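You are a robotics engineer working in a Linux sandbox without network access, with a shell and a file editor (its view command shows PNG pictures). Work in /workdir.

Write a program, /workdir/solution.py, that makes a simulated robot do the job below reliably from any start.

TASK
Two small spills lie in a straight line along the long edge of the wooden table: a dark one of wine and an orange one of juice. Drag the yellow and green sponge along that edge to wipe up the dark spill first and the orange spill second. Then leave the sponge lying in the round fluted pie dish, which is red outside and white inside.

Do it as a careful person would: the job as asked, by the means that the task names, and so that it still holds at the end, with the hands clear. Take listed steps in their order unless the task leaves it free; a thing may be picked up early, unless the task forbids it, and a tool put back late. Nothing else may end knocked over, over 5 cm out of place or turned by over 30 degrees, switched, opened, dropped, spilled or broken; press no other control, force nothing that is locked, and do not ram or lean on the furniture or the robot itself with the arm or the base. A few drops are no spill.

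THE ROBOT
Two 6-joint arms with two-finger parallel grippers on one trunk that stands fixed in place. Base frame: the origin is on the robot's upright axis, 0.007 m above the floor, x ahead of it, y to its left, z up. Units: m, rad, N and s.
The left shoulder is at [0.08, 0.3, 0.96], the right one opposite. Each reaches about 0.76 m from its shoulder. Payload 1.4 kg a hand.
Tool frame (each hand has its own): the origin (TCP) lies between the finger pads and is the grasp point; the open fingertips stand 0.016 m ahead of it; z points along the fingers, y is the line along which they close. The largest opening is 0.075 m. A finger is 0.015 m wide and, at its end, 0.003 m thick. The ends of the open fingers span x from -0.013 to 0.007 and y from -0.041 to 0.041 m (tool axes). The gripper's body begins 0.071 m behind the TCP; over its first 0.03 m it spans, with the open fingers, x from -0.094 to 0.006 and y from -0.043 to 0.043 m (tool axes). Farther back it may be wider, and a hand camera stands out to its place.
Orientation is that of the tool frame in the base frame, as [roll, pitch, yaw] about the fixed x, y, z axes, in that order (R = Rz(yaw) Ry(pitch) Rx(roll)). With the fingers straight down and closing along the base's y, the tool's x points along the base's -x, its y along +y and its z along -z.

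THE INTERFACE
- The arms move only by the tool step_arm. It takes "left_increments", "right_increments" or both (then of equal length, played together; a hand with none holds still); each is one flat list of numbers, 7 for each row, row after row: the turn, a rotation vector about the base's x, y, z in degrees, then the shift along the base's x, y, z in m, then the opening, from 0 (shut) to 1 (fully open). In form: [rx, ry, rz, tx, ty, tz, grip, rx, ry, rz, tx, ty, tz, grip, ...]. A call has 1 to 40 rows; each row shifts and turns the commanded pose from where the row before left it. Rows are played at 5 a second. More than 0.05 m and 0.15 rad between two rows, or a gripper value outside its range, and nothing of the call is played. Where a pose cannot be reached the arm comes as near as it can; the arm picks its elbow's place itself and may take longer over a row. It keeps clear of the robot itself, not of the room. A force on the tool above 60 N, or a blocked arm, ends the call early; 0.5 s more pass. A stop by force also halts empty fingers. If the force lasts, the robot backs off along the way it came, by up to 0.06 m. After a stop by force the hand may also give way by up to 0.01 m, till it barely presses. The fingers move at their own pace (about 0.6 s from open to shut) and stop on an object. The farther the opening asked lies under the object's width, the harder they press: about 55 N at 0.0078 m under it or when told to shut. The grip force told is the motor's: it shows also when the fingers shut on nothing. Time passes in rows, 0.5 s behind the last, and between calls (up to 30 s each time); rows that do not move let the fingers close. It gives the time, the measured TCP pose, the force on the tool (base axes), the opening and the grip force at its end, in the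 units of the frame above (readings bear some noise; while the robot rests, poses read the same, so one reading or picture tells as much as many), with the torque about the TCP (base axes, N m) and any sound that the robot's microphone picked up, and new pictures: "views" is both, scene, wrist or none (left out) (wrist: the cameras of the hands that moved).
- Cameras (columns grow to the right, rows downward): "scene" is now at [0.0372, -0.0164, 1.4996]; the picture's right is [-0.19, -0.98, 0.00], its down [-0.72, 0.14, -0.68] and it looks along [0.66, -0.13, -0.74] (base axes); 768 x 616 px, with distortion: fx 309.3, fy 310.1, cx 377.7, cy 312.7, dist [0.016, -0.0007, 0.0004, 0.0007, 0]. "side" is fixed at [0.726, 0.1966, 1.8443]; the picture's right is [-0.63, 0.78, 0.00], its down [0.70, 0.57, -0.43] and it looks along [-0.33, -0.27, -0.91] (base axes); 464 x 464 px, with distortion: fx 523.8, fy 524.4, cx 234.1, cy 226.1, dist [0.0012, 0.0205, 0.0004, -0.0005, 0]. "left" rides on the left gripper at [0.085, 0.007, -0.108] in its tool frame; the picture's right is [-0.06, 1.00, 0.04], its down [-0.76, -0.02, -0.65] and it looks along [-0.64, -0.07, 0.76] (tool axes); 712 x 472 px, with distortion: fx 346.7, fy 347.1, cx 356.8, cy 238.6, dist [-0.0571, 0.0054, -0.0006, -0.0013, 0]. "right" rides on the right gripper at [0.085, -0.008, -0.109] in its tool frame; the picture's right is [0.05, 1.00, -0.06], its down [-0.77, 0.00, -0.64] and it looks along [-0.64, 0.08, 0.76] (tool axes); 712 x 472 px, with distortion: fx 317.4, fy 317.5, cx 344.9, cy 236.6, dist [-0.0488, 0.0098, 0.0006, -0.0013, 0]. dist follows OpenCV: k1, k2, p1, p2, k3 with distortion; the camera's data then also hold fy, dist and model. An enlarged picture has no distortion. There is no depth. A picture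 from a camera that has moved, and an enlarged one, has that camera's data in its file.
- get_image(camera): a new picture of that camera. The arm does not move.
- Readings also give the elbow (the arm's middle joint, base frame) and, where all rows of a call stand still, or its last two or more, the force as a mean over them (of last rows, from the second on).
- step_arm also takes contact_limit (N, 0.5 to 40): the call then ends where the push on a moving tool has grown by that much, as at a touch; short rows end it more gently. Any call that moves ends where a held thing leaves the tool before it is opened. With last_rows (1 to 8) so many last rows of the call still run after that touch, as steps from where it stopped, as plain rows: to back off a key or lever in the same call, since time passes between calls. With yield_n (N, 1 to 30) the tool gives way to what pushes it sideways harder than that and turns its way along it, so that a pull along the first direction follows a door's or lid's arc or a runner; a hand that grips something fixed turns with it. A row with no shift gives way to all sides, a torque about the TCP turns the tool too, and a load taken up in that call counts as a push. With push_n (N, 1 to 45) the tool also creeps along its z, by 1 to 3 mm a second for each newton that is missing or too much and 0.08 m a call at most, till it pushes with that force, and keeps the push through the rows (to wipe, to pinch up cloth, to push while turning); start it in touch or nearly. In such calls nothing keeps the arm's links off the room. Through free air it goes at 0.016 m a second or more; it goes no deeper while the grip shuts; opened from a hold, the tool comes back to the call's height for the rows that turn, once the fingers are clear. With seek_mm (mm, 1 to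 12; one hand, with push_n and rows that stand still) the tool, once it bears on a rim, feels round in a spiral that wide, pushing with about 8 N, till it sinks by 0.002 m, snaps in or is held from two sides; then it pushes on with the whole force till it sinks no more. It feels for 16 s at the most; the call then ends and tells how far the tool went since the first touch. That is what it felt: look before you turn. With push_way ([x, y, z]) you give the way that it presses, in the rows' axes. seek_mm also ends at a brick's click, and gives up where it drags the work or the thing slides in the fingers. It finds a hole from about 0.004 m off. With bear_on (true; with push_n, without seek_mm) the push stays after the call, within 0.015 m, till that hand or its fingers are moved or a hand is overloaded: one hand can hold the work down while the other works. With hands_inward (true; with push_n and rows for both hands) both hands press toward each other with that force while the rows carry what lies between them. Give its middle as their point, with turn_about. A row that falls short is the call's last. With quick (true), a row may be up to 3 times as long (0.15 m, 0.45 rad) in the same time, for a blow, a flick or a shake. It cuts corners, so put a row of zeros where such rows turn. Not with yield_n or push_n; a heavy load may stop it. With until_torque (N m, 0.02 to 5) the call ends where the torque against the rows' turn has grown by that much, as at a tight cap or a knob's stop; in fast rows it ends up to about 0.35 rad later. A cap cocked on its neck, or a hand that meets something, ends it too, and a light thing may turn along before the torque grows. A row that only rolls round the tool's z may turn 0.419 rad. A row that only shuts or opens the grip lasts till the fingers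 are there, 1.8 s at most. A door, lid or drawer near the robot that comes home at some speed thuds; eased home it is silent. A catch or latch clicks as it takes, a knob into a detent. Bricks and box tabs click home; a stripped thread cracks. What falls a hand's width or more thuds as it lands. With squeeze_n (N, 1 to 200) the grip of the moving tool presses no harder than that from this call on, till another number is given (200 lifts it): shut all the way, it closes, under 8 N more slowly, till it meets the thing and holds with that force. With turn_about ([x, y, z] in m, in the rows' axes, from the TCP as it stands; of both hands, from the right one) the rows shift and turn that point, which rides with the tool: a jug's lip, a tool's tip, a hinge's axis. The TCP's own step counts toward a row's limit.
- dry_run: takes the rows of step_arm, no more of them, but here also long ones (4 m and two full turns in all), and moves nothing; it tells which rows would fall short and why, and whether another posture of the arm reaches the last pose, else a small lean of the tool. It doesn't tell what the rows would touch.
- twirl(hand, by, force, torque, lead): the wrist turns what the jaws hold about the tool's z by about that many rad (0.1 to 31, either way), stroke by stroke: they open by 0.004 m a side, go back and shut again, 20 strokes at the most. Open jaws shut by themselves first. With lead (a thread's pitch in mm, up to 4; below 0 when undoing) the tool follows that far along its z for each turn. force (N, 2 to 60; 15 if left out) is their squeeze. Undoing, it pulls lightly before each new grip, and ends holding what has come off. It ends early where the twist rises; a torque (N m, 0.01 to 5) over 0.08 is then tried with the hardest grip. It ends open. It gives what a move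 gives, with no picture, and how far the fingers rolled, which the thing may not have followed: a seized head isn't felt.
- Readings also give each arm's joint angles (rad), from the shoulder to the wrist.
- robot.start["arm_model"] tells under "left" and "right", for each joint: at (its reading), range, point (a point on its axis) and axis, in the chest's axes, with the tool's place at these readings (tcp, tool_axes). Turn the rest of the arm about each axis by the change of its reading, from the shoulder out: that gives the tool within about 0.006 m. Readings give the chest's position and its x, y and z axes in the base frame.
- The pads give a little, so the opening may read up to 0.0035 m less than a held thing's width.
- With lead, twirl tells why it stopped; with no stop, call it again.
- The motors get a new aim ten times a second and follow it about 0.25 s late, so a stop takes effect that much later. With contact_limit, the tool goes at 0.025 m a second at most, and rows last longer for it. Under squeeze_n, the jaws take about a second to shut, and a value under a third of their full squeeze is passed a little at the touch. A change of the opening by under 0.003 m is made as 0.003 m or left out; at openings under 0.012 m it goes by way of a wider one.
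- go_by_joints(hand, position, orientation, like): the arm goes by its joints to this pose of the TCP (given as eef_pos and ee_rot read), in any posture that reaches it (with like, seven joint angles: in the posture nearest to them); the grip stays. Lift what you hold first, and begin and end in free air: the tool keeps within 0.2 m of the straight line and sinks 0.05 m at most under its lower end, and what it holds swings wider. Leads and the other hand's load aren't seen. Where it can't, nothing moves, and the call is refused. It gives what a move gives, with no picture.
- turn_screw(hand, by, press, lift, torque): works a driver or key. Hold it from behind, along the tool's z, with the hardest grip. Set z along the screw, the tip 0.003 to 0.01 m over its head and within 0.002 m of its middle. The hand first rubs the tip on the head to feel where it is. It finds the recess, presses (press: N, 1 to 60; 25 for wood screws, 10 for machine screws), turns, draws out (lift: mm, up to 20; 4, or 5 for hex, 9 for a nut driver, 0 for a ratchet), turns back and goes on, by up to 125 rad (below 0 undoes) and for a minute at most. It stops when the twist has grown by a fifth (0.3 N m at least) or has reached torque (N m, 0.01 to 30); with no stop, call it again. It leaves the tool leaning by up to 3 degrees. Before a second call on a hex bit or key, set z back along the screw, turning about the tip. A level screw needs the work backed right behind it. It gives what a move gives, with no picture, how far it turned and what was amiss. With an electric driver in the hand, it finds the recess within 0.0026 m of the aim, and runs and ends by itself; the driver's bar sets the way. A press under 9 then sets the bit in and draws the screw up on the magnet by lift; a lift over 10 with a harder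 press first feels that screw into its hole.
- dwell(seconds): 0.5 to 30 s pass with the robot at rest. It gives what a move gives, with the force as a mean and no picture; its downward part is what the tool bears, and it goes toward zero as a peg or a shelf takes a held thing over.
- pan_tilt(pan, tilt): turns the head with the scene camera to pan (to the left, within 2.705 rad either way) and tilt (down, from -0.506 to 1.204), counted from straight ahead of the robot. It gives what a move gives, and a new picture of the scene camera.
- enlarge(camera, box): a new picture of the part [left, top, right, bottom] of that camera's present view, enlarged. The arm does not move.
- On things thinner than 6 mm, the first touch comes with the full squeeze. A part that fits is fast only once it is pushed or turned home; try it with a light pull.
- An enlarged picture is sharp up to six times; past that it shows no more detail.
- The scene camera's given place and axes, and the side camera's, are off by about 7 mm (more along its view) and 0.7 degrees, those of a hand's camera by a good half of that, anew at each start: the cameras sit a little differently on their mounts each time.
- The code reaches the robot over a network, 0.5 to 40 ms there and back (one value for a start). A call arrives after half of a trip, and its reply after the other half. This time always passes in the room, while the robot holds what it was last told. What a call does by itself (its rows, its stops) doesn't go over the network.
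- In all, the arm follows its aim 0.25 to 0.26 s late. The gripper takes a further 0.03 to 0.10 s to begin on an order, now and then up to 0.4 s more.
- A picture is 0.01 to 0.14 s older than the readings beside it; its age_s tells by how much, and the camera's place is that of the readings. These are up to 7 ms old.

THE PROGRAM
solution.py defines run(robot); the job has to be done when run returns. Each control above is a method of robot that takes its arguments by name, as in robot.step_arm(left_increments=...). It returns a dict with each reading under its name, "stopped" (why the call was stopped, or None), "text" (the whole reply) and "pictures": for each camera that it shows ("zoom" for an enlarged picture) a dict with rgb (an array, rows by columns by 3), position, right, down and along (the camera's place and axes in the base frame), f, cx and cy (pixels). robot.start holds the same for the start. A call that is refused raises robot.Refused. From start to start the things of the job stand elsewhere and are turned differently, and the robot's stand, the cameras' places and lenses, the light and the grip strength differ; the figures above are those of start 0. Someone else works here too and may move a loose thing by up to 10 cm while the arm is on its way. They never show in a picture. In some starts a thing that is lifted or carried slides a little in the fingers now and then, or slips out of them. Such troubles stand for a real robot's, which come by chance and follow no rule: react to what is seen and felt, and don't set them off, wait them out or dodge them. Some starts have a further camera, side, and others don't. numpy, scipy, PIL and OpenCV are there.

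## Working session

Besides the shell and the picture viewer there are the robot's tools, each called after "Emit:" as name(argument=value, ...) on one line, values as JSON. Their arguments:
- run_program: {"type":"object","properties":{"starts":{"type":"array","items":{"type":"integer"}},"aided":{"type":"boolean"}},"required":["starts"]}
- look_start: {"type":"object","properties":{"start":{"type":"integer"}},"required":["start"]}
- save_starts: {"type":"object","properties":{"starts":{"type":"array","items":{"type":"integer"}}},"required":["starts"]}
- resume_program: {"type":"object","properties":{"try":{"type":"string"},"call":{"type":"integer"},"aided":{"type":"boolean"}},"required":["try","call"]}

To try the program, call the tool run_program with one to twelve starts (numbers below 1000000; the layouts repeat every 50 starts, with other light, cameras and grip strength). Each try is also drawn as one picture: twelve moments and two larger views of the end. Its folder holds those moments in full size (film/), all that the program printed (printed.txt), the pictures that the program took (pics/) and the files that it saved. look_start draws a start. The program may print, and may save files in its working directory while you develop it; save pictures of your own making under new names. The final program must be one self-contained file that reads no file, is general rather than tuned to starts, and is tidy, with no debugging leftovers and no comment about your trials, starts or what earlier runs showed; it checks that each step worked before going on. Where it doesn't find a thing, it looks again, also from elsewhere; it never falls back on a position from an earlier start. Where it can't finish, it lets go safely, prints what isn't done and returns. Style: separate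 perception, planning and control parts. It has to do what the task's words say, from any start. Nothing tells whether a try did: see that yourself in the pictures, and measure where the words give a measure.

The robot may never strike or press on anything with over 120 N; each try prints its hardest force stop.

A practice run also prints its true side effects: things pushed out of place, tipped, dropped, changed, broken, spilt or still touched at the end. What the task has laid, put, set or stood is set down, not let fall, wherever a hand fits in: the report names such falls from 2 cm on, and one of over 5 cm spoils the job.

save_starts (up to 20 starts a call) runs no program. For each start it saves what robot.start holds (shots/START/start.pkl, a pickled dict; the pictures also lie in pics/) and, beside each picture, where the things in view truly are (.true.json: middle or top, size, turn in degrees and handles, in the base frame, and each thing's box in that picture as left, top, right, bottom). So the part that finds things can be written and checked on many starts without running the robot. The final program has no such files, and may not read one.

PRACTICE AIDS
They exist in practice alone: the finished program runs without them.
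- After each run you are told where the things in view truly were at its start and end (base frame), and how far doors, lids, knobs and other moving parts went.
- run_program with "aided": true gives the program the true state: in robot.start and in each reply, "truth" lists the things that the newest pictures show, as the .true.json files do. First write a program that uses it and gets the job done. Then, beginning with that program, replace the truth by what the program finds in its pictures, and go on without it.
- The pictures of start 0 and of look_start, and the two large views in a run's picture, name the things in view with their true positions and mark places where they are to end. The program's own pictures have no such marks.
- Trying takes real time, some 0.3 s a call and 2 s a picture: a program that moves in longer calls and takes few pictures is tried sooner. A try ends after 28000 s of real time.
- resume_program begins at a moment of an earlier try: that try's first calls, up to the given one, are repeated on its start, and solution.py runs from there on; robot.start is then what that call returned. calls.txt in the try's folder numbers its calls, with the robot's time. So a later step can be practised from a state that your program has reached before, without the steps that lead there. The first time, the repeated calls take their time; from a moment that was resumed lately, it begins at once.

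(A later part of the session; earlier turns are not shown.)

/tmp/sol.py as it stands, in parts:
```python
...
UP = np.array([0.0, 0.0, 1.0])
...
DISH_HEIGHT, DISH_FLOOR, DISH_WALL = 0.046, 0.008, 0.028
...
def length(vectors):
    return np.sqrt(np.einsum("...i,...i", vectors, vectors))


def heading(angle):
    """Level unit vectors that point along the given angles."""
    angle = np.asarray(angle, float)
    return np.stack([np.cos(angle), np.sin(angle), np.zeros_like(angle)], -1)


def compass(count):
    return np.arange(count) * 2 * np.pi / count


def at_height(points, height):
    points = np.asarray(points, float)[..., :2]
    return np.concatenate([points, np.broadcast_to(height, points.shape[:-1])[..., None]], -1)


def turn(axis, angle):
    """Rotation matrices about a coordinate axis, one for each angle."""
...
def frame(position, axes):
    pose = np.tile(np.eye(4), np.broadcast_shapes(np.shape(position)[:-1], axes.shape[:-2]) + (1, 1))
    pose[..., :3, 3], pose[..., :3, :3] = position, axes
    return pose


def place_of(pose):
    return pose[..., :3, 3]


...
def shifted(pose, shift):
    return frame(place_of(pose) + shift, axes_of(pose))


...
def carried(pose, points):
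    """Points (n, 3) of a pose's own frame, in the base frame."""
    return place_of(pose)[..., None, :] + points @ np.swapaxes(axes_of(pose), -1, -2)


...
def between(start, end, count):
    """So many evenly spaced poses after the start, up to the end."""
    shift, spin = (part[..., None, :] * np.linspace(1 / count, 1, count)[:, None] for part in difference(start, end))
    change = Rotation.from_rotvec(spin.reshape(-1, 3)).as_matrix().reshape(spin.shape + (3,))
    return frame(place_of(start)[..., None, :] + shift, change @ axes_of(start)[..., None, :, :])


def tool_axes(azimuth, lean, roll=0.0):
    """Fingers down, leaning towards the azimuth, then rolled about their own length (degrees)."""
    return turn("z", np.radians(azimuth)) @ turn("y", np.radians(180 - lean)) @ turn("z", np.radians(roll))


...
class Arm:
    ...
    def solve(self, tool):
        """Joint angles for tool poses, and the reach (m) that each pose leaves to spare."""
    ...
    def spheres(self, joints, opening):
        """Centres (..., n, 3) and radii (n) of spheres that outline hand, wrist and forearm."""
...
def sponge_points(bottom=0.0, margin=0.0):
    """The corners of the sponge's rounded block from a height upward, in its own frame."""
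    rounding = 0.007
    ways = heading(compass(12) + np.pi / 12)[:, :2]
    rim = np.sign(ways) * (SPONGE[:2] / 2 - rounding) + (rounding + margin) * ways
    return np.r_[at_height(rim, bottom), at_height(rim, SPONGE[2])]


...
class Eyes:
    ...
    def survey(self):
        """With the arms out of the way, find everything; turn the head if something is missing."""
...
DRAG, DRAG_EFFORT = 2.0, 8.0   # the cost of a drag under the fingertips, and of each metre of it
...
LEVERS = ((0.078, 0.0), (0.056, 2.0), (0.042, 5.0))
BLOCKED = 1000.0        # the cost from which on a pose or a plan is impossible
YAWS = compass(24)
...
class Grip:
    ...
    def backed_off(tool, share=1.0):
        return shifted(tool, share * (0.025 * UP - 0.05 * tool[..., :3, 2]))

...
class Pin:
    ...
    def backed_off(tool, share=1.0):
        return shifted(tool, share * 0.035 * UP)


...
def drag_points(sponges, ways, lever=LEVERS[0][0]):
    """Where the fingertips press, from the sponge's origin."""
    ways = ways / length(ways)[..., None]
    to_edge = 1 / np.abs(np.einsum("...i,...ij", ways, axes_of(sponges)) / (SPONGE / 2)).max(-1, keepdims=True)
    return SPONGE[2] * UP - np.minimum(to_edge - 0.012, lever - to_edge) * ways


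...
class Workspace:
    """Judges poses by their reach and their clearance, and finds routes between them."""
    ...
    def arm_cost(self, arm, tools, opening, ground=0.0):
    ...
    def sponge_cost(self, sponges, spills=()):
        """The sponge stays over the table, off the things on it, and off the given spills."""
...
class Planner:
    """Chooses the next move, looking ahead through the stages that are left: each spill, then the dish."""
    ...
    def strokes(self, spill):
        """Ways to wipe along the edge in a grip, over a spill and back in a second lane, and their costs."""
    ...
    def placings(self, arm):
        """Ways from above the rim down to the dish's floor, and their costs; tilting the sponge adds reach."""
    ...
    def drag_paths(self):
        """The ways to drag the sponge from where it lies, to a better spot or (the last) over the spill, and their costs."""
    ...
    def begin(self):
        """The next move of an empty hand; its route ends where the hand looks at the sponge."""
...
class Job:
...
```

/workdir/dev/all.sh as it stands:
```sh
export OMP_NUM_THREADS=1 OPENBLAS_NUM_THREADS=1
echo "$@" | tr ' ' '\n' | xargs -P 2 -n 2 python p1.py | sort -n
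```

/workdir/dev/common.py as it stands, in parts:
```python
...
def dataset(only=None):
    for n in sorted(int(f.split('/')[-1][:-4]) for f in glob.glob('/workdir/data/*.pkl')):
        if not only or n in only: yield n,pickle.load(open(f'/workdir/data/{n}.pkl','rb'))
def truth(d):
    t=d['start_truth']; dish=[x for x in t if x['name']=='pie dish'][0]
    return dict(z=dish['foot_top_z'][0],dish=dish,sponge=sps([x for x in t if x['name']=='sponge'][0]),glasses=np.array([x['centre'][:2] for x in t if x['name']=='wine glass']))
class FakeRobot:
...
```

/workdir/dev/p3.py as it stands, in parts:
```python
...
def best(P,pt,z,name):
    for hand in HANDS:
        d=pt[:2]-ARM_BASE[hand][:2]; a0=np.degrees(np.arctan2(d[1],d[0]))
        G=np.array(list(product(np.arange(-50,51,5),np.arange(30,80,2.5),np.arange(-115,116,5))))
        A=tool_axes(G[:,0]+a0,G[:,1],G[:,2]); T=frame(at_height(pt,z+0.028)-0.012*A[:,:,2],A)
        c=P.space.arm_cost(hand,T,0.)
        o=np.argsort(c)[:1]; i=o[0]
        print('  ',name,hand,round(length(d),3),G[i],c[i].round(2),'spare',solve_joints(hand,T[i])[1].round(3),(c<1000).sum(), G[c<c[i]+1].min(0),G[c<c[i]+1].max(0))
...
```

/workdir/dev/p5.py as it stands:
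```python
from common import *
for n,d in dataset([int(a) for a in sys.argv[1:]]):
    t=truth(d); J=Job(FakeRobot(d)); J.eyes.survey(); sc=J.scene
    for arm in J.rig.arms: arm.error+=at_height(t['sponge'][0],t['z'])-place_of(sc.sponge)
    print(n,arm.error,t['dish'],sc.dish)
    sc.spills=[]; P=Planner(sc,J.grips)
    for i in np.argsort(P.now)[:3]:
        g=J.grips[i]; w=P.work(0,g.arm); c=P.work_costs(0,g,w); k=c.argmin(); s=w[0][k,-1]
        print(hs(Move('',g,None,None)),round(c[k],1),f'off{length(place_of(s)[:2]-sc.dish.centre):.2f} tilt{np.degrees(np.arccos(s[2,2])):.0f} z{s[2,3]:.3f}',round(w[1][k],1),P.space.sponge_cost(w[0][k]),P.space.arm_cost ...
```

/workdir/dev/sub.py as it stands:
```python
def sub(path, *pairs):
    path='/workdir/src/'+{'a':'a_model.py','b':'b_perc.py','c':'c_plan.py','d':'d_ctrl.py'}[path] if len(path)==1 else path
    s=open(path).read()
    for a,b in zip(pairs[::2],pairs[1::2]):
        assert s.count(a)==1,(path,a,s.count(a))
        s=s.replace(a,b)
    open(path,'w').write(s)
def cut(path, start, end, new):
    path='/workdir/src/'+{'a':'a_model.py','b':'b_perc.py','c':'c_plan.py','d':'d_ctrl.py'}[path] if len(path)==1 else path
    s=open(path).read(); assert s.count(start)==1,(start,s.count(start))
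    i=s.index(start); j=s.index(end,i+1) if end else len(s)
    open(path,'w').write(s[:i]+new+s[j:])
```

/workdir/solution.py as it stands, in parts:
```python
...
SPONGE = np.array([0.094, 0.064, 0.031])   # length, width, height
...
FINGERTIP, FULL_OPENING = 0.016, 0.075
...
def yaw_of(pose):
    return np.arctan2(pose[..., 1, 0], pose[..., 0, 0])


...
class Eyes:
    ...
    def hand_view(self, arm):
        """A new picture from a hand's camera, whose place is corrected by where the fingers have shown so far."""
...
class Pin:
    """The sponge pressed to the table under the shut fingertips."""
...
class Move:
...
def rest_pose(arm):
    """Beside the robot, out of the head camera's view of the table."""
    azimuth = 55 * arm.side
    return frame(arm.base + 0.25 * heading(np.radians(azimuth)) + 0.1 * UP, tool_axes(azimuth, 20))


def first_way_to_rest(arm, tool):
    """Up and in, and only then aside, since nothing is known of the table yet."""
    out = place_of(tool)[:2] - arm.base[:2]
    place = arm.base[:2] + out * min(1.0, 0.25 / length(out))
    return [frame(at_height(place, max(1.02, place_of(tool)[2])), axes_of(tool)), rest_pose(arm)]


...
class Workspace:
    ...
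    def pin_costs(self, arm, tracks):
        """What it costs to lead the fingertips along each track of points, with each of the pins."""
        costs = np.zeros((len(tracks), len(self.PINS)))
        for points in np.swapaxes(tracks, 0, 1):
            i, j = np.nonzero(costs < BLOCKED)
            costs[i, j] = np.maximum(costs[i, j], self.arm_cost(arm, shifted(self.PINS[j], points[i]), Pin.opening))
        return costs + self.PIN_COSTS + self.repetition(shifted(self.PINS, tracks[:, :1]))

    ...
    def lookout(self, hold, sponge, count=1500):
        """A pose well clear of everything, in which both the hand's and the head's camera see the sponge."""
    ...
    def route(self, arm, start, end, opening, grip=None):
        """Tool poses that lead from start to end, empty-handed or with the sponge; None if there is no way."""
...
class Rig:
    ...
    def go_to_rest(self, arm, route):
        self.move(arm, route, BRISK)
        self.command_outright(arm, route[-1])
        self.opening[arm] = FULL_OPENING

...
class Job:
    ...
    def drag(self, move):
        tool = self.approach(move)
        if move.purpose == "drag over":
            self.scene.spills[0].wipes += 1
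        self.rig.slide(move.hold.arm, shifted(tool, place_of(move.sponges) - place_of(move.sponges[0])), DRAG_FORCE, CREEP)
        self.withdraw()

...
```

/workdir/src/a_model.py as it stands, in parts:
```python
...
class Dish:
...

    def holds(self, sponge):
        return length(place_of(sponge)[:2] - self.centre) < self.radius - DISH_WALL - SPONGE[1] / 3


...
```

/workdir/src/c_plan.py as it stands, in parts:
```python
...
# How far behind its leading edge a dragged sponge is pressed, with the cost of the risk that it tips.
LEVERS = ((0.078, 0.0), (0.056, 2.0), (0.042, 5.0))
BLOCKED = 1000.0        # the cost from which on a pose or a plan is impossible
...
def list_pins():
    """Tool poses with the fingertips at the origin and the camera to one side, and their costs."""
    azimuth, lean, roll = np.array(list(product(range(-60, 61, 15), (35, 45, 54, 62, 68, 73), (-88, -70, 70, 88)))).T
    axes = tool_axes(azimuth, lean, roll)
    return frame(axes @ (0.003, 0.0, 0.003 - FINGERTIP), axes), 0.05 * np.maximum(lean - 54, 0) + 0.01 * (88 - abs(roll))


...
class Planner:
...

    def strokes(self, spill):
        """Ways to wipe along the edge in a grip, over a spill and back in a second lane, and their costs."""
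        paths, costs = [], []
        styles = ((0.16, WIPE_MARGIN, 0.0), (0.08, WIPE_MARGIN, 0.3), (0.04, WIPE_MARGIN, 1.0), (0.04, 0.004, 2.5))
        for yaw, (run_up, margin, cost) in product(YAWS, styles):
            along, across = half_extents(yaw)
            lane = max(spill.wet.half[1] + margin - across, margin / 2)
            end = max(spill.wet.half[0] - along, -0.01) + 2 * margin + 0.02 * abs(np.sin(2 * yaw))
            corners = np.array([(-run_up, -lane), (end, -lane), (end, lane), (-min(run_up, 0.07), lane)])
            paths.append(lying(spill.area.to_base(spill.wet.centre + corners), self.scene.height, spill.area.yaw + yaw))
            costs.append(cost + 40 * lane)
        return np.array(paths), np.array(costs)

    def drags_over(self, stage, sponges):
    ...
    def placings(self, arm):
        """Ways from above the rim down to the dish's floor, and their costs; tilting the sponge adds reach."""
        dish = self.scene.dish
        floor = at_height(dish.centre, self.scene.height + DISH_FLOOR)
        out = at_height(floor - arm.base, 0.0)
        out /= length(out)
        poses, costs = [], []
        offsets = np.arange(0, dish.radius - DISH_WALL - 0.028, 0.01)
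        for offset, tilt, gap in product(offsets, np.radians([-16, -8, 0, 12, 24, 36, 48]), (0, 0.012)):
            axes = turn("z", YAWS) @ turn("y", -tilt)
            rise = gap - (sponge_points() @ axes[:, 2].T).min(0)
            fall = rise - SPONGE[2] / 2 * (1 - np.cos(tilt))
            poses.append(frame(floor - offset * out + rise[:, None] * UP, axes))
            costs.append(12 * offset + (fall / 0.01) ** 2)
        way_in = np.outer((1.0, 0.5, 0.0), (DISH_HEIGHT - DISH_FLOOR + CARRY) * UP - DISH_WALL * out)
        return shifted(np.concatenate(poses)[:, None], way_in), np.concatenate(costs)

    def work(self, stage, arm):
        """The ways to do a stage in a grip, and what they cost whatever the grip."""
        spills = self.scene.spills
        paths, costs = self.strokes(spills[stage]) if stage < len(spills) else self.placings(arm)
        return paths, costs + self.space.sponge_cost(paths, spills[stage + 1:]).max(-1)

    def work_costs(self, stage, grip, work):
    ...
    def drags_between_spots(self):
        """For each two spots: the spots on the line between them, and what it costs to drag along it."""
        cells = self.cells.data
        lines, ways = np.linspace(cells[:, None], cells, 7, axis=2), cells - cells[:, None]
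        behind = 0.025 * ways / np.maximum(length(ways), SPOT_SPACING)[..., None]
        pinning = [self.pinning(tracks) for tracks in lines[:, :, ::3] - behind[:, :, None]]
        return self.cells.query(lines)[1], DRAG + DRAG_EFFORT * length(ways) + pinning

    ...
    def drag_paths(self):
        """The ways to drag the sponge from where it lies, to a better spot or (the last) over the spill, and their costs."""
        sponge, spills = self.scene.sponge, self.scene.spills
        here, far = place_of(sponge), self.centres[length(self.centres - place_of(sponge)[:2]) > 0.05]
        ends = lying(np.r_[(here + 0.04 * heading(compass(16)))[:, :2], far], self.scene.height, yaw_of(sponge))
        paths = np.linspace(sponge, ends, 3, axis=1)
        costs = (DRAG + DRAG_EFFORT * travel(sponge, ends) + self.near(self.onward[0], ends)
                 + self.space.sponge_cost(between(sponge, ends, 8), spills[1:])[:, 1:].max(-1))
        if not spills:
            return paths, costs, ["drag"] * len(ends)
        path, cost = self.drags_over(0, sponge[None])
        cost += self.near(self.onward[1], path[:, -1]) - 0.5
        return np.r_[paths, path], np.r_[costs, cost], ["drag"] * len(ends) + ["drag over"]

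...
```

```bash
cd /workdir/dev && python - <<'E'
from sub import *
cut('c','''        poses, costs = [], []
        offsets = np.arange''','''        way_in =''','''        poses, costs = [], []
        offsets = np.linspace(0, dish.radius - DISH_WALL - 0.027, 9)
        for offset, tilt, gap in product(offsets, np.radians([-16, -8, 0, 8, 16, 24, 36]), (0, 0.012)):
            pose = frame(floor - offset * out, turn("z", YAWS) @ turn("y", -tilt))
            corners = carried(pose, sponge_points())
            rise = gap + (floor[2] + dish.depth_profile(corners) - corners[..., 2]).max(-1)
            poses.append(shifted(pose, rise[:, None] * UP))
            costs.append(12 * offset + (rise / 0.01) ** 2)
''')
sub('a','''    def holds(self, sponge):''','''    def depth_profile(self, points):
        """How high the dish's inside is over its floor, below the points."""
        return np.interp(length(points[..., :2] - self.centre) - self.radius, (-DISH_WALL, 0), (0, DISH_HEIGHT - DISH_FLOOR))

    def holds(self, sponge):''')
E
python p5.py 18 58 57 0 11;  bash all.sh 17 18 
```

```text
0 [ 0.006 -0.    -0.007] {'name': 'pie dish', 'centre': [0.677, 0.079, 0.914], 'size': [0.272, 0.274, 0.043], 'yaw': 1.0, 'tilt': 0, 'foot_top_z': [0.893, 0.935]} Dish(centre=array([0.66, 0.07]), radius=np.float64(0.13236482063674937))
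Lgrip42/32 0.4 off0.01 tilt0 z0.908 0.1 [0. 0. 0.] [0.248 0.202 0.192] [0.019 0.023 0.025] [0.192]
Lgrip42/20 0.5 off0.03 tilt0 z0.908 0.3 [0. 0. 0.] [0.189 0.157 0.147] [0.025 0.03  0.031] [0.147]
Lgrip42/0 0.8 off0.04 tilt0 z0.908 0.5 [0. 0. 0.] [0.358 0.22  0.211] [0.016 0.021 0.022] [0.211]
11 [ 0.004 -0.001  0.006] {'name': 'pie dish', 'centre': [0.675, 0.07, 0.929], 'size': [0.261, 0.263, 0.046], 'yaw': -3.0, 'tilt': 0, 'foot_top_z': [0.906, 0.952]} Dish(centre=array([0.669, 0.07 ]), radius=np.float64(0.13061614122230283))
Lgrip42/32 0.6 off0.03 tilt0 z0.908 0.3 [0. 0. 0.] [0.211 0.171 0.154] [0.022 0.028 0.03 ] [0.158]
Lgrip42/20 0.7 off0.04 tilt0 z0.908 0.5 [0. 0. 0.] [0.227 0.186 0.168] [0.02  0.025 0.028] [0.169]
Lgrip42/0 0.9 off0.03 tilt8 z0.915 0.8 [0. 0. 0.] [0.167 0.138 0.157] [0.028 0.033 0.035] [0.157]
18 [-0.005  0.011  0.004] {'name': 'pie dish', 'centre': [0.815, 0.118, 0.928], 'size': [0.237, 0.238, 0.048], 'yaw': 83.0, 'tilt': 0, 'foot_top_z': [0.904, 0.951]} Dish(centre=array([0.82 , 0.109]), radius=np.float64(0.12038504767063035))
Lgrip42/32 14.8 off0.05 tilt16 z0.929 6.8 [0.    0.03  1.983] [7.924 4.901 6.24 ] [0.002 0.004 0.003] [6.24]
Lgrip42/20 19.6 off0.05 tilt24 z0.947 16.1 [0.    0.    0.381] [1.144 0.799 3.512] [0.011 0.012 0.011] [3.512]
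Lgrip42/0 19.8 off0.06 tilt24 z0.943 16.7 [0.    0.    4.037] [3.157 2.198 2.94 ] [0.006 0.008 0.007] [2.94]
57 [ 0.005 -0.003  0.009] {'name': 'pie dish', 'centre': [0.76, 0.123, 0.931], 'size': [0.25, 0.252, 0.043], 'yaw': -8.0, 'tilt': 0, 'foot_top_z': [0.909, 0.952]} Dish(centre=array([0.751, 0.124]), radius=np.float64(0.12493549435637878))
Lgrip42/32 2.9 off0.03 tilt8 z0.915 0.8 [0. 0. 0.] [2.095 0.906 0.754] [0.008 0.012 0.013] [1.712]
Lgrip42/0 3.6 off0.03 tilt16 z0.921 2.1 [0. 0. 0.] [1.062 0.573 1.545] [0.011 0.014 0.014] [1.545]
Lgrip35/20 4.1 off0.04 tilt16 z0.921 2.7 [0.    0.    0.503] [1.456 0.594 0.473] [0.01  0.014 0.015] [1.097]
58 [ 0.006 -0.003 -0.003] {'name': 'pie dish', 'centre': [0.796, 0.057, 0.919], 'size': [0.261, 0.262, 0.045], 'yaw': -1.0, 'tilt': 0, 'foot_top_z': [0.897, 0.942]} Dish(centre=array([0.784, 0.062]), radius=np.float64(0.13078933892203526))
Lgrip42/20 8.0 off0.06 tilt16 z0.925 5.5 [0.    0.069 1.796] [1.965 1.395 1.943] [0.008 0.01  0.009] [2.49]
Lgrip42/32 8.7 off0.05 tilt16 z0.933 6.8 [0. 0. 0.] [1.976 1.296 1.635] [0.008 0.01  0.009] [1.635]
Lgrip35/20 9.4 off0.05 tilt24 z0.927 4.4 [0.    0.    0.246] [2.814 2.227 4.874] [0.007 0.008 0.006] [4.874]
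17 g2 | Rpin(-15,68,88) drag(0.717,-0.046,94) 4.4 | Rpin(0,62,88) drag(0.450,-0.120,94) 1.1 | Lgrip42/20 0.1 wipe(y30 -0.16) 0.1 wipe(y30 -0.16) 0.0 place off0.01 tilt0 0.2 [3.0s]
18 g2  !!! no hand can get to the sponge and go on with it [3.9s]
```

```bash
cd /workdir/dev && python - <<'E'
from sub import *
sub('c','''        return shifted(np.concatenate(poses)[:, None], way_in), np.concatenate(costs)
''','''        paths = shifted(np.concatenate(poses)[:, None], way_in)
        return paths, np.concatenate(costs) + np.minimum(self.space.sponge_cost(paths), (BLOCKED, 2, 2)).max(-1)
''','''        return np.array(paths), np.array(costs)
''','''        paths = np.array(paths)
        return paths, costs + self.space.sponge_cost(paths, self.scene.spills[stage + 1:]).max(-1)
''','''    def strokes(self, spill):''','''    def strokes(self, stage):''','''        paths, costs = [], []
        styles =''','''        spill, paths, costs = self.scene.spills[stage], [], []
        styles =''','''        spills = self.scene.spills
        paths, costs = self.strokes(spills[stage]) if stage < len(spills) else self.placings(arm)
        return paths, costs + self.space.sponge_cost(paths, spills[stage + 1:]).max(-1)
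''','''        return self.strokes(stage) if stage < len(self.scene.spills) else self.placings(arm)
''')
E
python p5.py 18 58
cat > p4.py <<'E'
from common import *
def parts(P,arm,T,op=0.):
    j,sp=arm.solve(T); c,r=arm.spheres(j,op); sc=P.scene
    tg=(c[...,2]-sc.height-r).min(-1)
    gg=np.min([(np.hypot(np.maximum(length(c[...,:2]-g)-0.04,0),np.maximum(c[...,2]-sc.height-0.105,0))-r).min(-1) for g in sc.glasses],0)
    return sp,tg,gg
for n,d in dataset([18]):
    t=truth(d); J=Job(FakeRobot(d)); J.eyes.survey(); sc=J.scene
    for arm in J.rig.arms: arm.error+=at_height(t['sponge'][0],t['z'])-place_of(sc.sponge)
    print(t['glasses'],sc.glasses,t['sponge'],[x for x in d['start_truth'] if x['name']=='wine glass'])
    P=Workspace(sc)
    for op in (0,0.075):
      for off in (-0.024,-0.012,0,0.012):
        G=np.array(list(product(np.arange(-50,61,5),np.arange(55,100,2.5),np.arange(-115,116,5))))
        A=tool_axes(G[:,0],G[:,1],G[:,2]); tip=np.array([-0.003,0,0.013])+np.outer(-np.sign(A[:,2,1]),[0,op/2,0])
        T=frame(at_height(place_of(sc.sponge)+off*heading(0.2),sc.height+0.031)-np.einsum('nij,nj->ni',A,tip),A)
        Ts=[T,shifted(T,0.035*UP),shifted(T,[-0.04,0.0,0])]
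        c=np.max([P.arm_cost(arm,x,op) for x in Ts],0); ps_=[np.array(parts(P,arm,x,op)) for x in Ts]
        for i in np.argsort(c)[:21:10]: print(op,off,G[i],c[i].round(1),*[p[:,i] for p in ps_])
E
python p4.py
```

```text
18 [-0.005  0.011  0.004] {'name': 'pie dish', 'centre': [0.815, 0.118, 0.928], 'size': [0.237, 0.238, 0.048], 'yaw': 83.0, 'tilt': 0, 'foot_top_z': [0.904, 0.951]} Dish(centre=array([0.82 , 0.109]), radius=np.float64(0.12038504767063035))
Lgrip42/32 14.8 off0.05 tilt16 z0.929 6.8 [0.    0.03  1.983] [7.924 4.901 6.24 ] [0.002 0.004 0.003] [6.24]
Lgrip42/0 17.8 off0.06 tilt24 z0.943 14.7 [0.    0.    4.037] [3.157 2.198 2.94 ] [0.006 0.008 0.007] [2.94]
Lgrip25/20 18.0 off0.06 tilt36 z0.945 16.2 [0.    0.075 7.834] [1.065 0.649 1.452] [0.011 0.013 0.013] [1.844]
58 [ 0.006 -0.003 -0.003] {'name': 'pie dish', 'centre': [0.796, 0.057, 0.919], 'size': [0.261, 0.262, 0.045], 'yaw': -1.0, 'tilt': 0, 'foot_top_z': [0.897, 0.942]} Dish(centre=array([0.784, 0.062]), radius=np.float64(0.13078933892203526))
Lgrip42/20 8.0 off0.06 tilt16 z0.925 5.5 [0.    0.069 1.796] [1.965 1.395 1.943] [0.008 0.01  0.009] [2.49]
Lgrip42/32 8.7 off0.05 tilt16 z0.933 6.8 [0. 0. 0.] [1.976 1.296 1.635] [0.008 0.01  0.009] [1.635]
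Lgrip35/20 9.4 off0.05 tilt24 z0.927 4.4 [0.    0.    0.246] [2.814 2.227 4.874] [0.007 0.008 0.006] [4.874]
[[ 0.612  0.353]
 [ 0.738 -0.257]] [array([ 0.743, -0.268]), array([0.608, 0.342])] (array([ 0.824, -0.159,  0.92 ]), np.float64(0.9117062804606887)) [{'name': 'wine glass', 'centre': [0.612, 0.353, 0.956], 'size': [0.08, 0.078, 0.105], 'yaw': 141.0, 'tilt': 0, 'foot_top_z': [0.904, 1.009]}, {'name': 'wine glass', 'centre': [0.738, -0.257, 0.956], 'size': [0.08, 0.078, 0.105], 'yaw': 136.0, 'tilt': 0, 'foot_top_z': [0.904, 1.009]}]
0 -0.024 [  0.   77.5 -70. ] 4.5 [0.011 0.009 0.016] [0.007 0.044 0.016] [0.049 0.009 0.041]
0 -0.024 [ -5.  80. -75.] 5.8 [0.007 0.004 0.023] [0.003 0.039 0.023] [0.044 0.004 0.043]
0 -0.024 [-25.   72.5  95. ] 6.4 [0.009 0.009 0.012] [0.004 0.044 0.012] [0.019 0.009 0.031]
0 -0.012 [-25.  80.  90.] 8.0 [0.006 0.002 0.01 ] [0.004 0.037 0.01 ] [0.044 0.002 0.029]
0 -0.012 [ 0.  87.5 95. ] 1015.2 [ 0.029 -0.018 -0.014] [ 0.029  0.017 -0.014] [ 0.059 -0.018 -0.005]
0 -0.012 [ 25.   87.5 -90. ] 1015.2 [ 0.029 -0.011 -0.011] [ 0.028  0.024 -0.011] [ 0.068 -0.011  0.007]
0 0 [ 25.   87.5 -95. ] 1015.3 [ 0.017 -0.018 -0.014] [ 0.017  0.017 -0.014] [ 0.056 -0.018 -0.003]
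0 0 [-5. 90. 80.] 1015.3 [ 0.016 -0.014 -0.014] [ 0.016  0.021 -0.014] [ 0.056 -0.014 -0.005]
0 0 [  25.    87.5 -105. ] 1015.3 [ 0.016 -0.03  -0.017] [ 0.017  0.005 -0.017] [ 0.032 -0.03  -0.005]
0 0.012 [ 25.   87.5 -95. ] 1015.4 [ 0.005 -0.018 -0.013] [ 0.005  0.017 -0.013] [ 0.044 -0.018 -0.011]
0 0.012 [-5. 90. 80.] 1015.4 [ 0.004 -0.014 -0.014] [ 0.004  0.021 -0.014] [ 0.044 -0.014 -0.013]
0 0.012 [  0.   87.5 105. ] 1015.4 [ 0.004 -0.03  -0.02 ] [ 0.005  0.005 -0.02 ] [ 0.033 -0.03  -0.013]
0.075 -0.024 [-30.   87.5  90. ] 1.6 [0.012 0.008 0.027] [0.009 0.043 0.027] [0.05  0.008 0.038]
0.075 -0.024 [ -5.  85. -70.] 3.2 [0.012 0.013 0.02 ] [0.007 0.048 0.02 ] [0.049 0.013 0.017]
0.075 -0.024 [-25.   82.5  90. ] 3.6 [0.015 0.015 0.018] [0.01  0.05  0.018] [0.053 0.015 0.028]
0.075 -0.012 [-25.   87.5  90. ] 5.8 [0.009 0.008 0.013] [0.006 0.043 0.013] [0.047 0.008 0.03 ]
0.075 -0.012 [ -5.   92.5 -85. ] 8.5 [0.004 0.002 0.01 ] [0.002 0.037 0.012] [0.041 0.002 0.041]
0.075 -0.012 [-25.  85.  95.] 11.0 [0.009 0.005 0.007] [0.005 0.04  0.015] [0.047 0.005 0.022]
0.075 0 [ -5.   92.5 110. ] 1015.2 [ 0.02  -0.025 -0.014] [ 0.02   0.01  -0.014] [ 0.023 -0.025 -0.009]
0.075 0 [  25.    92.5 -105. ] 1015.2 [ 0.02  -0.018 -0.019] [ 0.019  0.017 -0.008] [ 0.036 -0.018 -0.004]
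0.075 0 [  0.  95. 100.] 1015.2 [ 0.019 -0.015 -0.02 ] [ 0.019  0.02  -0.02 ] [ 0.049 -0.015 -0.013]
0.075 0.012 [ -5.   92.5 115. ] 1015.3 [ 0.008 -0.031 -0.02 ] [ 0.008  0.004 -0.02 ] [ 0.01  -0.031 -0.013]
0.075 0.012 [ -5.  95. 100.] 1015.3 [ 0.008 -0.015 -0.017] [ 0.008  0.02  -0.017] [ 0.047 -0.015 -0.013]
0.075 0.012 [ 25.   97.5 -95. ] 1015.3 [ 0.007 -0.012 -0.016] [ 0.008  0.023 -0.016] [ 0.047 -0.012 -0.008]
```

```bash
cd /workdir && cat src/*.py > solution.py && cat >> solution.py <<'E'

def run(robot):
    np.set_printoptions(linewidth=200, suppress=True, precision=3)
    J=Job(robot); sc=J.scene
    for arm in J.rig.arms:
        J.eyes.hand_view(arm); J.rig.go_to_rest(arm, first_way_to_rest(arm, J.rig.pose(arm)))
    J.eyes.survey()
    for lever in (0.042,0.034,0.028,0.022,0.016):
        sp=sc.sponge; W=Workspace(sc); best=(1e9,)
        for k in range(4):
            way=heading(yaw_of(sp)+k*np.pi/2); edge=SPONGE[k%2]/2
            path=shifted(sp,np.outer((0,.02,.04),way)); pl=place_of(path)+SPONGE[2]*UP+(edge-lever)*way
            for arm in J.rig.arms:
                c=W.pin_costs(arm,pl[None])[0]+W.sponge_cost(path).max()+0.5*way[0]-1.0*W.PIN_COSTS
                if c.min()<best[0]: best=(c.min(),arm,c.argmin(),path,pl,way,k)
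        c,arm,j,path,pl,way,k=best
        m=Move('drag',Pin(arm,np.linalg.inv(sp)@shifted(W.PINS[j],pl[0])),None,path)
        wary=Workspace(sc,0.02); m.route=wary.route(arm,rest_pose(arm),wary.lookout(m.hold,sp),FULL_OPENING)
        try:
            J.drag(m); sc.tried.clear(); J.eyes.survey()
        except Setback as e: print(lever,k,e); return
        d=place_of(sc.sponge)-place_of(sp)
        print(lever,k,arm.name,'lean',round(np.degrees(np.arccos(-W.PINS[j][2,2]))),'moved',round(d@way,3),'side',round(np.cross(way,d)[2],3),'turn',round((np.degrees(yaw_of(sc.sponge)-yaw_of(sp))+90)%180-90))
E
```

```text
(no output)
```

Emit:
run_program(starts=[7,16,66,69], aided=true)

```text
start 7: the program ran to its end; ended at 79 s after 53 calls; force stops 0; side effects: sponge tipped; picture: runs/033_start7/film.png
truly, at the start (base frame, m): sponge middle [0.678, -0.058, 0.926]; pie dish middle [0.76, 0.123, 0.931], turned -8.0 degrees; wine glass middle [0.547, 0.352, 0.962], turned 111.0 degrees; wine glass middle [0.713, -0.248, 0.962], turned 101.0 degrees
truly, at the end (base frame, m): sponge middle [0.593, -0.106, 0.958]; pie dish middle [0.76, 0.123, 0.931], turned -8.0 degrees; wine glass middle [0.547, 0.352, 0.962], turned 111.0 degrees
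0.042 2 right lean 68 moved 0.031 side 0.001 turn 0
0.034 2 right lean 54 moved 0.033 side -0.0 turn 0
0.028 2 the sponge could not be found

start 16: the program ran to its end; ended at 109 s after 66 calls; force stops 0; side effects: sponge tipped; sponge is still touched; sponge was laid on the spill, not wiped over it; picture: runs/033_start16/film.png
truly, at the start (base frame, m): sponge middle [0.61, -0.056, 0.912]; pie dish middle [0.706, 0.171, 0.918], turned -28.0 degrees; wine glass middle [0.576, 0.382, 0.948], turned 65.0 degrees; wine glass middle [0.639, -0.225, 0.948], turned 84.0 degrees
truly, at the end (base frame, m): sponge middle [0.509, -0.118, 0.928]; pie dish middle [0.706, 0.171, 0.918], turned -28.0 degrees; wine glass middle [0.639, -0.225, 0.948], turned 84.0 degrees
0.042 1 left lean 68 moved 0.029 side 0.001 turn 2
0.034 1 left lean 62 moved 0.03 side 0.003 turn 0
0.028 1 left lean 54 moved 0.024 side 0.004 turn 3
0.022 1 left lean 54 moved 0.047 side 0.004 turn -22
0.016 1 the hand's camera does not show the sponge where it was

start 66: the program ran to its end; ended at 133 s after 86 calls; force stops 0; side effects: sponge tipped; sponge was laid on the spill, not wiped over it; picture: runs/033_start66/film.png
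truly, at the start (base frame, m): sponge middle [0.61, -0.056, 0.912]; pie dish middle [0.706, 0.171, 0.918], turned -28.0 degrees; wine glass middle [0.576, 0.382, 0.948], turned 65.0 degrees; wine glass middle [0.639, -0.225, 0.948], turned 84.0 degrees
truly, at the end (base frame, m): sponge middle [0.535, -0.113, 0.912]; pie dish middle [0.706, 0.171, 0.918], turned -28.0 degrees; wine glass middle [0.576, 0.382, 0.948], turned 65.0 degrees
0.042 1 left lean 68 moved 0.028 side -0.001 turn 2
0.034 1 left lean 62 moved -0.001 side 0.0 turn -1
0.028 1 left lean 62 moved 0.026 side 0.004 turn -1
0.022 1 left lean 54 moved 0.055 side 0.009 turn -8
0.016 1 the sponge could not be found

start 69: the program ran to its end; ended at 121 s after 80 calls; force stops 0; side effects: sponge tipped; sponge was laid on the spill, not wiped over it; picture: runs/033_start69/film.png
truly, at the start (base frame, m): sponge middle [0.673, -0.159, 0.919]; pie dish middle [0.68, 0.078, 0.924], turned -97.0 degrees; wine glass middle [0.444, 0.284, 0.956], turned 141.0 degrees; wine glass middle [0.717, -0.359, 0.956], turned 42.0 degrees
truly, at the end (base frame, m): sponge middle [0.6, -0.159, 0.936]; pie dish middle [0.68, 0.078, 0.924], turned -97.0 degrees; wine glass middle [0.444, 0.284, 0.956], turned 141.0 degrees
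0.042 2 right lean 54 moved 0.03 side -0.002 turn -4
0.034 2 right lean 62 moved 0.032 side -0.001 turn -3
0.028 2 right lean 62 moved -0.004 side -0.001 turn -1
0.022 2 right lean 62 moved -0.005 side -0.01 turn 12
0.016 1 the sponge could not be found
```

```bash
cd /workdir/dev && python - <<'E'
from sub import *
sub('c','''    azimuth, lean, roll = np.array(list(product(range(-60, 61, 15), (35, 45, 54, 62, 68, 73), (-88, -70, 70, 88)))).T
''','''    azimuth, lean, roll = np.array([*product(range(-60, 61, 15), (35, 45, 54, 62, 68), (-88, -70, 70, 88)),
                                    *product(range(-40, 41, 5), (73, 77, 80), (-92, -76, 76, 92))]).T
''','(0.042, 5.0))','(0.044, 5.0), (0.039, 12.0))','heading(compass(16)))[:, :2], far]','heading(YAWS))[:, :2], far]')
E
bash all.sh 17 18 4 0
```

```text
0 g2 | Rgrip-30/20 1.7 aside(0.403,-0.203,-105) 0.2 | Rgrip42/20 0.0 wipe(y150 -0.16) 0.0 wipe(y150 -0.16) 0.0 place off0.04 tilt8 0.4 [3.2s]
4 g2 | Rpin(0,62,88) drag(0.521,-0.058,161) 0.7 | Lgrip42/20 0.1 wipe(y45 -0.08) 0.0 wipe(y45 -0.16) 0.0 place off0.00 tilt0 0.1 [3.3s]
17 g2 | Rpin(-20,73,92) drag(0.510,-0.117,94) 6.2 | Rgrip-30/0 0.4 wipe(y15 -0.16) 0.2 aside(0.444,0.000,-75) 0.2 | Lgrip42/0 0.0 wipe(y15 -0.16) 0.0 place off0.04 tilt0 0.1 [3.2s]
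18 g2  !!! no hand can get to the sponge and go on with it [4.9s]
```

```bash
cd /workdir/dev && cat > p6.py <<'E'
from common import *
for n,d in dataset([int(a) for a in sys.argv[1:]]):
    t=truth(d); J=Job(FakeRobot(d)); J.eyes.survey(); sc=J.scene
    for arm in J.rig.arms: arm.error+=at_height(t['sponge'][0],t['z'])-place_of(sc.sponge)
    import cProfile,pstats
    pr=cProfile.Profile(); pr.enable()
    P=Planner(sc,J.grips); sponge=sc.sponge
    try: P.begin()
    except Setback as e: print(e)
    pr.disable(); pstats.Stats(pr).sort_stats('cumtime').print_stats(22)
    paths,costs,_=P.drag_paths()
    for i in range(24):
        path=paths[i]; o=[]
        for lever,_ in LEVERS:
            places = place_of(np.r_[path[:1], between(path[:2], path[1:], 5).reshape(-1, 4, 4), Pin.backed_off(path[::2])])
            dp=drag_points(sponge, place_of(path[-1] - path[0]), lever); places+=dp
            o+=[dp[:2],P.space.pin_costs(arm,places[None,:1]).min().round(1),P.space.pin_costs(arm,places[None]).min().round(1)]
        print(i*15,costs[i].round(1),*o)
E
OMP_NUM_THREADS=1 python p6.py 18
```

```text
no hand can get to the sponge and go on with it
         3325427 function calls (3325419 primitive calls) in 5.487 seconds

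   Ordered by: cumulative time
   List reduced from 240 to 22 due to restriction <22>

   ncalls  tottime  percall  cumtime  percall filename:lineno(function)
     5890    0.330    0.000    4.132    0.001 /tmp/sol.py:903(arm_cost)
      434    0.073    0.000    3.991    0.009 /tmp/sol.py:938(pin_costs)
        1    0.000    0.000    2.983    2.983 /tmp/sol.py:1177(begin)
        1    0.018    0.018    2.951    2.951 /tmp/sol.py:1162(drag_choices)
        1    0.001    0.001    2.504    2.504 /tmp/sol.py:1009(__init__)
     5890    0.162    0.000    1.638    0.000 /tmp/sol.py:193(spheres)
        1    0.063    0.063    1.257    1.257 /tmp/sol.py:1108(look_ahead)
     5890    0.448    0.000    0.887    0.000 /tmp/sol.py:170(solve)
     5915    0.666    0.000    0.804    0.000 /tmp/sol.py:889(room_from_things)
     5890    0.197    0.000    0.758    0.000 /tmp/sol.py:156(chain)
    42948    0.288    0.000    0.649    0.000 /tmp/sol.py:65(turn)
    28628    0.427    0.000    0.427    0.000 {method 'reduce' of 'numpy.ufunc' objects}
        1    0.002    0.002    0.318    0.318 /tmp/sol.py:1100(drags_between_spots)
     5933    0.092    0.000    0.300    0.000 /tmp/sol.py:224(inside)
    14616    0.075    0.000    0.270    0.000 /tmp/sol.py:76(frame)
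       90    0.010    0.000    0.252    0.003 /tmp/sol.py:1089(work_costs)
       90    0.016    0.000    0.238    0.003 /tmp/sol.py:930(handling_cost)
    18993    0.009    0.000    0.229    0.000 {method 'min' of 'numpy.ndarray' objects}


0 1043.8 [-0.029  0.   ] 4.2 1015.6 [-0.015  0.   ] 6.4 1015.8 [-0.003  0.   ] 1015.9 1015.9 [0.002 0.   ] 1016.0 1016.0
15 1043.9 [-0.024 -0.006] 5.0 1015.7 [-0.003 -0.001] 1016.0 1016.0 [0.009 0.002] 1016.1 1016.1 [0.014 0.004] 1016.2 1016.2
30 1043.9 [-0.024 -0.014] 4.8 1015.6 [-0.005 -0.003] 1015.9 1015.9 [0.006 0.003] 1016.1 1016.1 [0.01  0.006] 1016.2 1016.2
45 1043.9 [-0.022 -0.022] 4.5 1015.7 [-0.006 -0.006] 1015.9 1015.9 [0.002 0.002] 1016.0 1016.0 [0.006 0.006] 1016.1 1016.1
60 1043.0 [-0.015 -0.026] 6.9 1015.7 [-0.004 -0.007] 1015.9 1015.9 [0.002 0.003] 1016.0 1016.0 [0.004 0.007] 1016.1 1016.1
75 1043.1 [-0.007 -0.026] 1015.8 1015.8 [-0.001 -0.005] 1016.0 1016.0 [0.002 0.007] 1016.0 1016.0 [0.003 0.012] 1016.1 1016.1
90 1043.1 [ 0.    -0.026] 1015.9 1015.9 [ 0.    -0.004] 1016.0 1016.0 [0.    0.008] 1016.0 1016.0 [0.    0.013] 1016.0 1016.0
105 47.5 [ 0.007 -0.027] 1016.0 1016.0 [ 0.004 -0.015] 1016.0 1016.0 [ 0.001 -0.004] 1016.0 1016.0 [-0.     0.001] 1016.0 1016.0
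120 43.2 [ 0.011 -0.02 ] 1016.1 1016.1 [ 0.011 -0.019] 1016.1 1016.1 [ 0.005 -0.008] 1016.0 1016.0 [ 0.002 -0.004] 1016.0 1016.0
135 43.2 [ 0.014 -0.014] 1016.2 1016.2 [ 0.014 -0.014] 1016.2 1016.2 [ 0.008 -0.008] 1016.1 1016.1 [ 0.005 -0.005] 1016.1 1016.1
150 43.2 [ 0.018 -0.01 ] 1016.3 1016.3 [ 0.018 -0.01 ] 1016.3 1016.3 [ 0.01  -0.006] 1016.1 1016.1 [ 0.006 -0.003] 1016.1 1016.1
165 34.8 [ 0.022 -0.006] 1016.3 1016.3 [ 0.021 -0.006] 1016.3 1016.3 [ 0.009 -0.002] 1016.1 1016.1 [ 0.004 -0.001] 1016.1 1016.1
180 2058.2 [0.029 0.   ] 1016.4 1016.4 [0.015 0.   ] 1016.2 1016.2 [0.003 0.   ] 1016.0 1016.0 [-0.002  0.   ] 1016.0 1016.0
195 2062.8 [0.024 0.006] 1016.4 1016.4 [0.003 0.001] 1016.0 1016.0 [-0.009 -0.002] 12.9 1015.9 [-0.014 -0.004] 9.3 9.3
210 1056.5 [0.024 0.014] 1016.4 1016.4 [0.005 0.003] 1016.1 1016.1 [-0.006 -0.003] 1015.9 1015.9 [-0.01  -0.006] 13.9 1015.8
225 3072.1 [0.022 0.022] 1016.4 1016.4 [0.006 0.006] 1016.1 1016.1 [-0.002 -0.002] 1016.0 1016.0 [-0.006 -0.006] 1015.9 1015.9
240 3072.1 [0.015 0.026] 1016.3 1016.3 [0.004 0.007] 1016.1 1016.1 [-0.002 -0.003] 1016.0 1016.0 [-0.004 -0.007] 1015.9 1015.9
255 3072.1 [0.007 0.026] 1016.2 1016.2 [0.001 0.005] 1016.0 1016.0 [-0.002 -0.007] 1016.0 1016.0 [-0.003 -0.012] 1015.9 1015.9
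270 1048.7 [0.    0.026] 15.4 1016.1 [0.    0.004] 1016.0 1016.0 [ 0.    -0.008] 1016.0 1016.0 [ 0.    -0.013] 1016.0 1016.0
285 1045.0 [-0.007  0.027] 6.3 1016.0 [-0.004  0.015] 1016.0 1016.0 [-0.001  0.004] 1016.0 1016.0 [ 0.    -0.001] 1016.0 1016.0
300 1044.0 [-0.011  0.02 ] 6.3 1015.9 [-0.011  0.019] 6.6 1015.9 [-0.005  0.008] 12.0 1015.9 [-0.002  0.004] 1016.0 1016.0
315 1043.8 [-0.014  0.014] 5.3 1015.8 [-0.014  0.014] 5.3 1015.8 [-0.008  0.008] 10.5 1015.9 [-0.005  0.005] 1015.9 1015.9
330 1043.8 [-0.018  0.01 ] 5.3 1015.8 [-0.018  0.01 ] 5.3 1015.8 [-0.01   0.006] 12.4 1015.9 [-0.006  0.003] 1015.9 1015.9
345 1043.8 [-0.022  0.006] 4.0 1015.7 [-0.021  0.006] 4.9 1015.7 [-0.009  0.002] 1015.9 1015.9 [-0.004  0.001] 1015.9 1015.9
```

```bash
cd /workdir/dev && python - <<'E'
from sub import *
sub('c','here + 0.04 * heading(YAWS)','here + 0.03 * heading(YAWS)','[:2]) > 0.05]','[:2]) > 0.04]',
'DRAG + DRAG_EFFORT * length(ways) + pinning','DRAG + DRAG_EFFORT * length(ways) + np.minimum(pinning, 50)')
E
bash all.sh 17 18;  OMP_NUM_THREADS=1 python p6.py 18 | grep "^1[89]\|^21"
```

```text
17 g2 | Rpin(-20,73,92) drag(0.510,-0.117,94) 6.2 | Rgrip-30/0 0.4 wipe(y15 -0.16) 0.2 aside(0.444,0.000,-75) 0.2 | Lgrip42/0 0.0 wipe(y15 -0.16) 0.0 place off0.04 tilt0 0.1 [3.2s]
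18 g2 | Rpin(-25,80,76) drag(0.800,-0.178,52) 7.8 | Rpin(-5,80,-76) drag(0.749,-0.086,52) 4.3 | Rpin(-0,68,88) drag(0.569,-0.053,52) 0.2 | Rgrip42/20 0.0 wipe(y120 -0.16) 0.1 aside(0.570,0.007,0) 0.2 | Lgrip42/32 0.0 wipe(y60 -0.16) 0.1 place off0.05 tilt16 7.9 [2.7s]
180 42.1 [0.029 0.   ] 1016.4 1016.4 [0.015 0.   ] 1016.2 1016.2 [0.003 0.   ] 1016.0 1016.0 [-0.002  0.   ] 1016.0 1016.0
195 43.1 [0.024 0.006] 1016.4 1016.4 [0.003 0.001] 1016.0 1016.0 [-0.009 -0.002] 12.9 1015.9 [-0.014 -0.004] 9.3 9.3
210 44.0 [0.024 0.014] 1016.4 1016.4 [0.005 0.003] 1016.1 1016.1 [-0.006 -0.003] 1015.9 1015.9 [-0.01  -0.006] 13.9 1015.8
```

```bash
cd /workdir && cat src/*.py dev/trace.py > solution.py && python -c "import solution"
```

```text
(no output)
```

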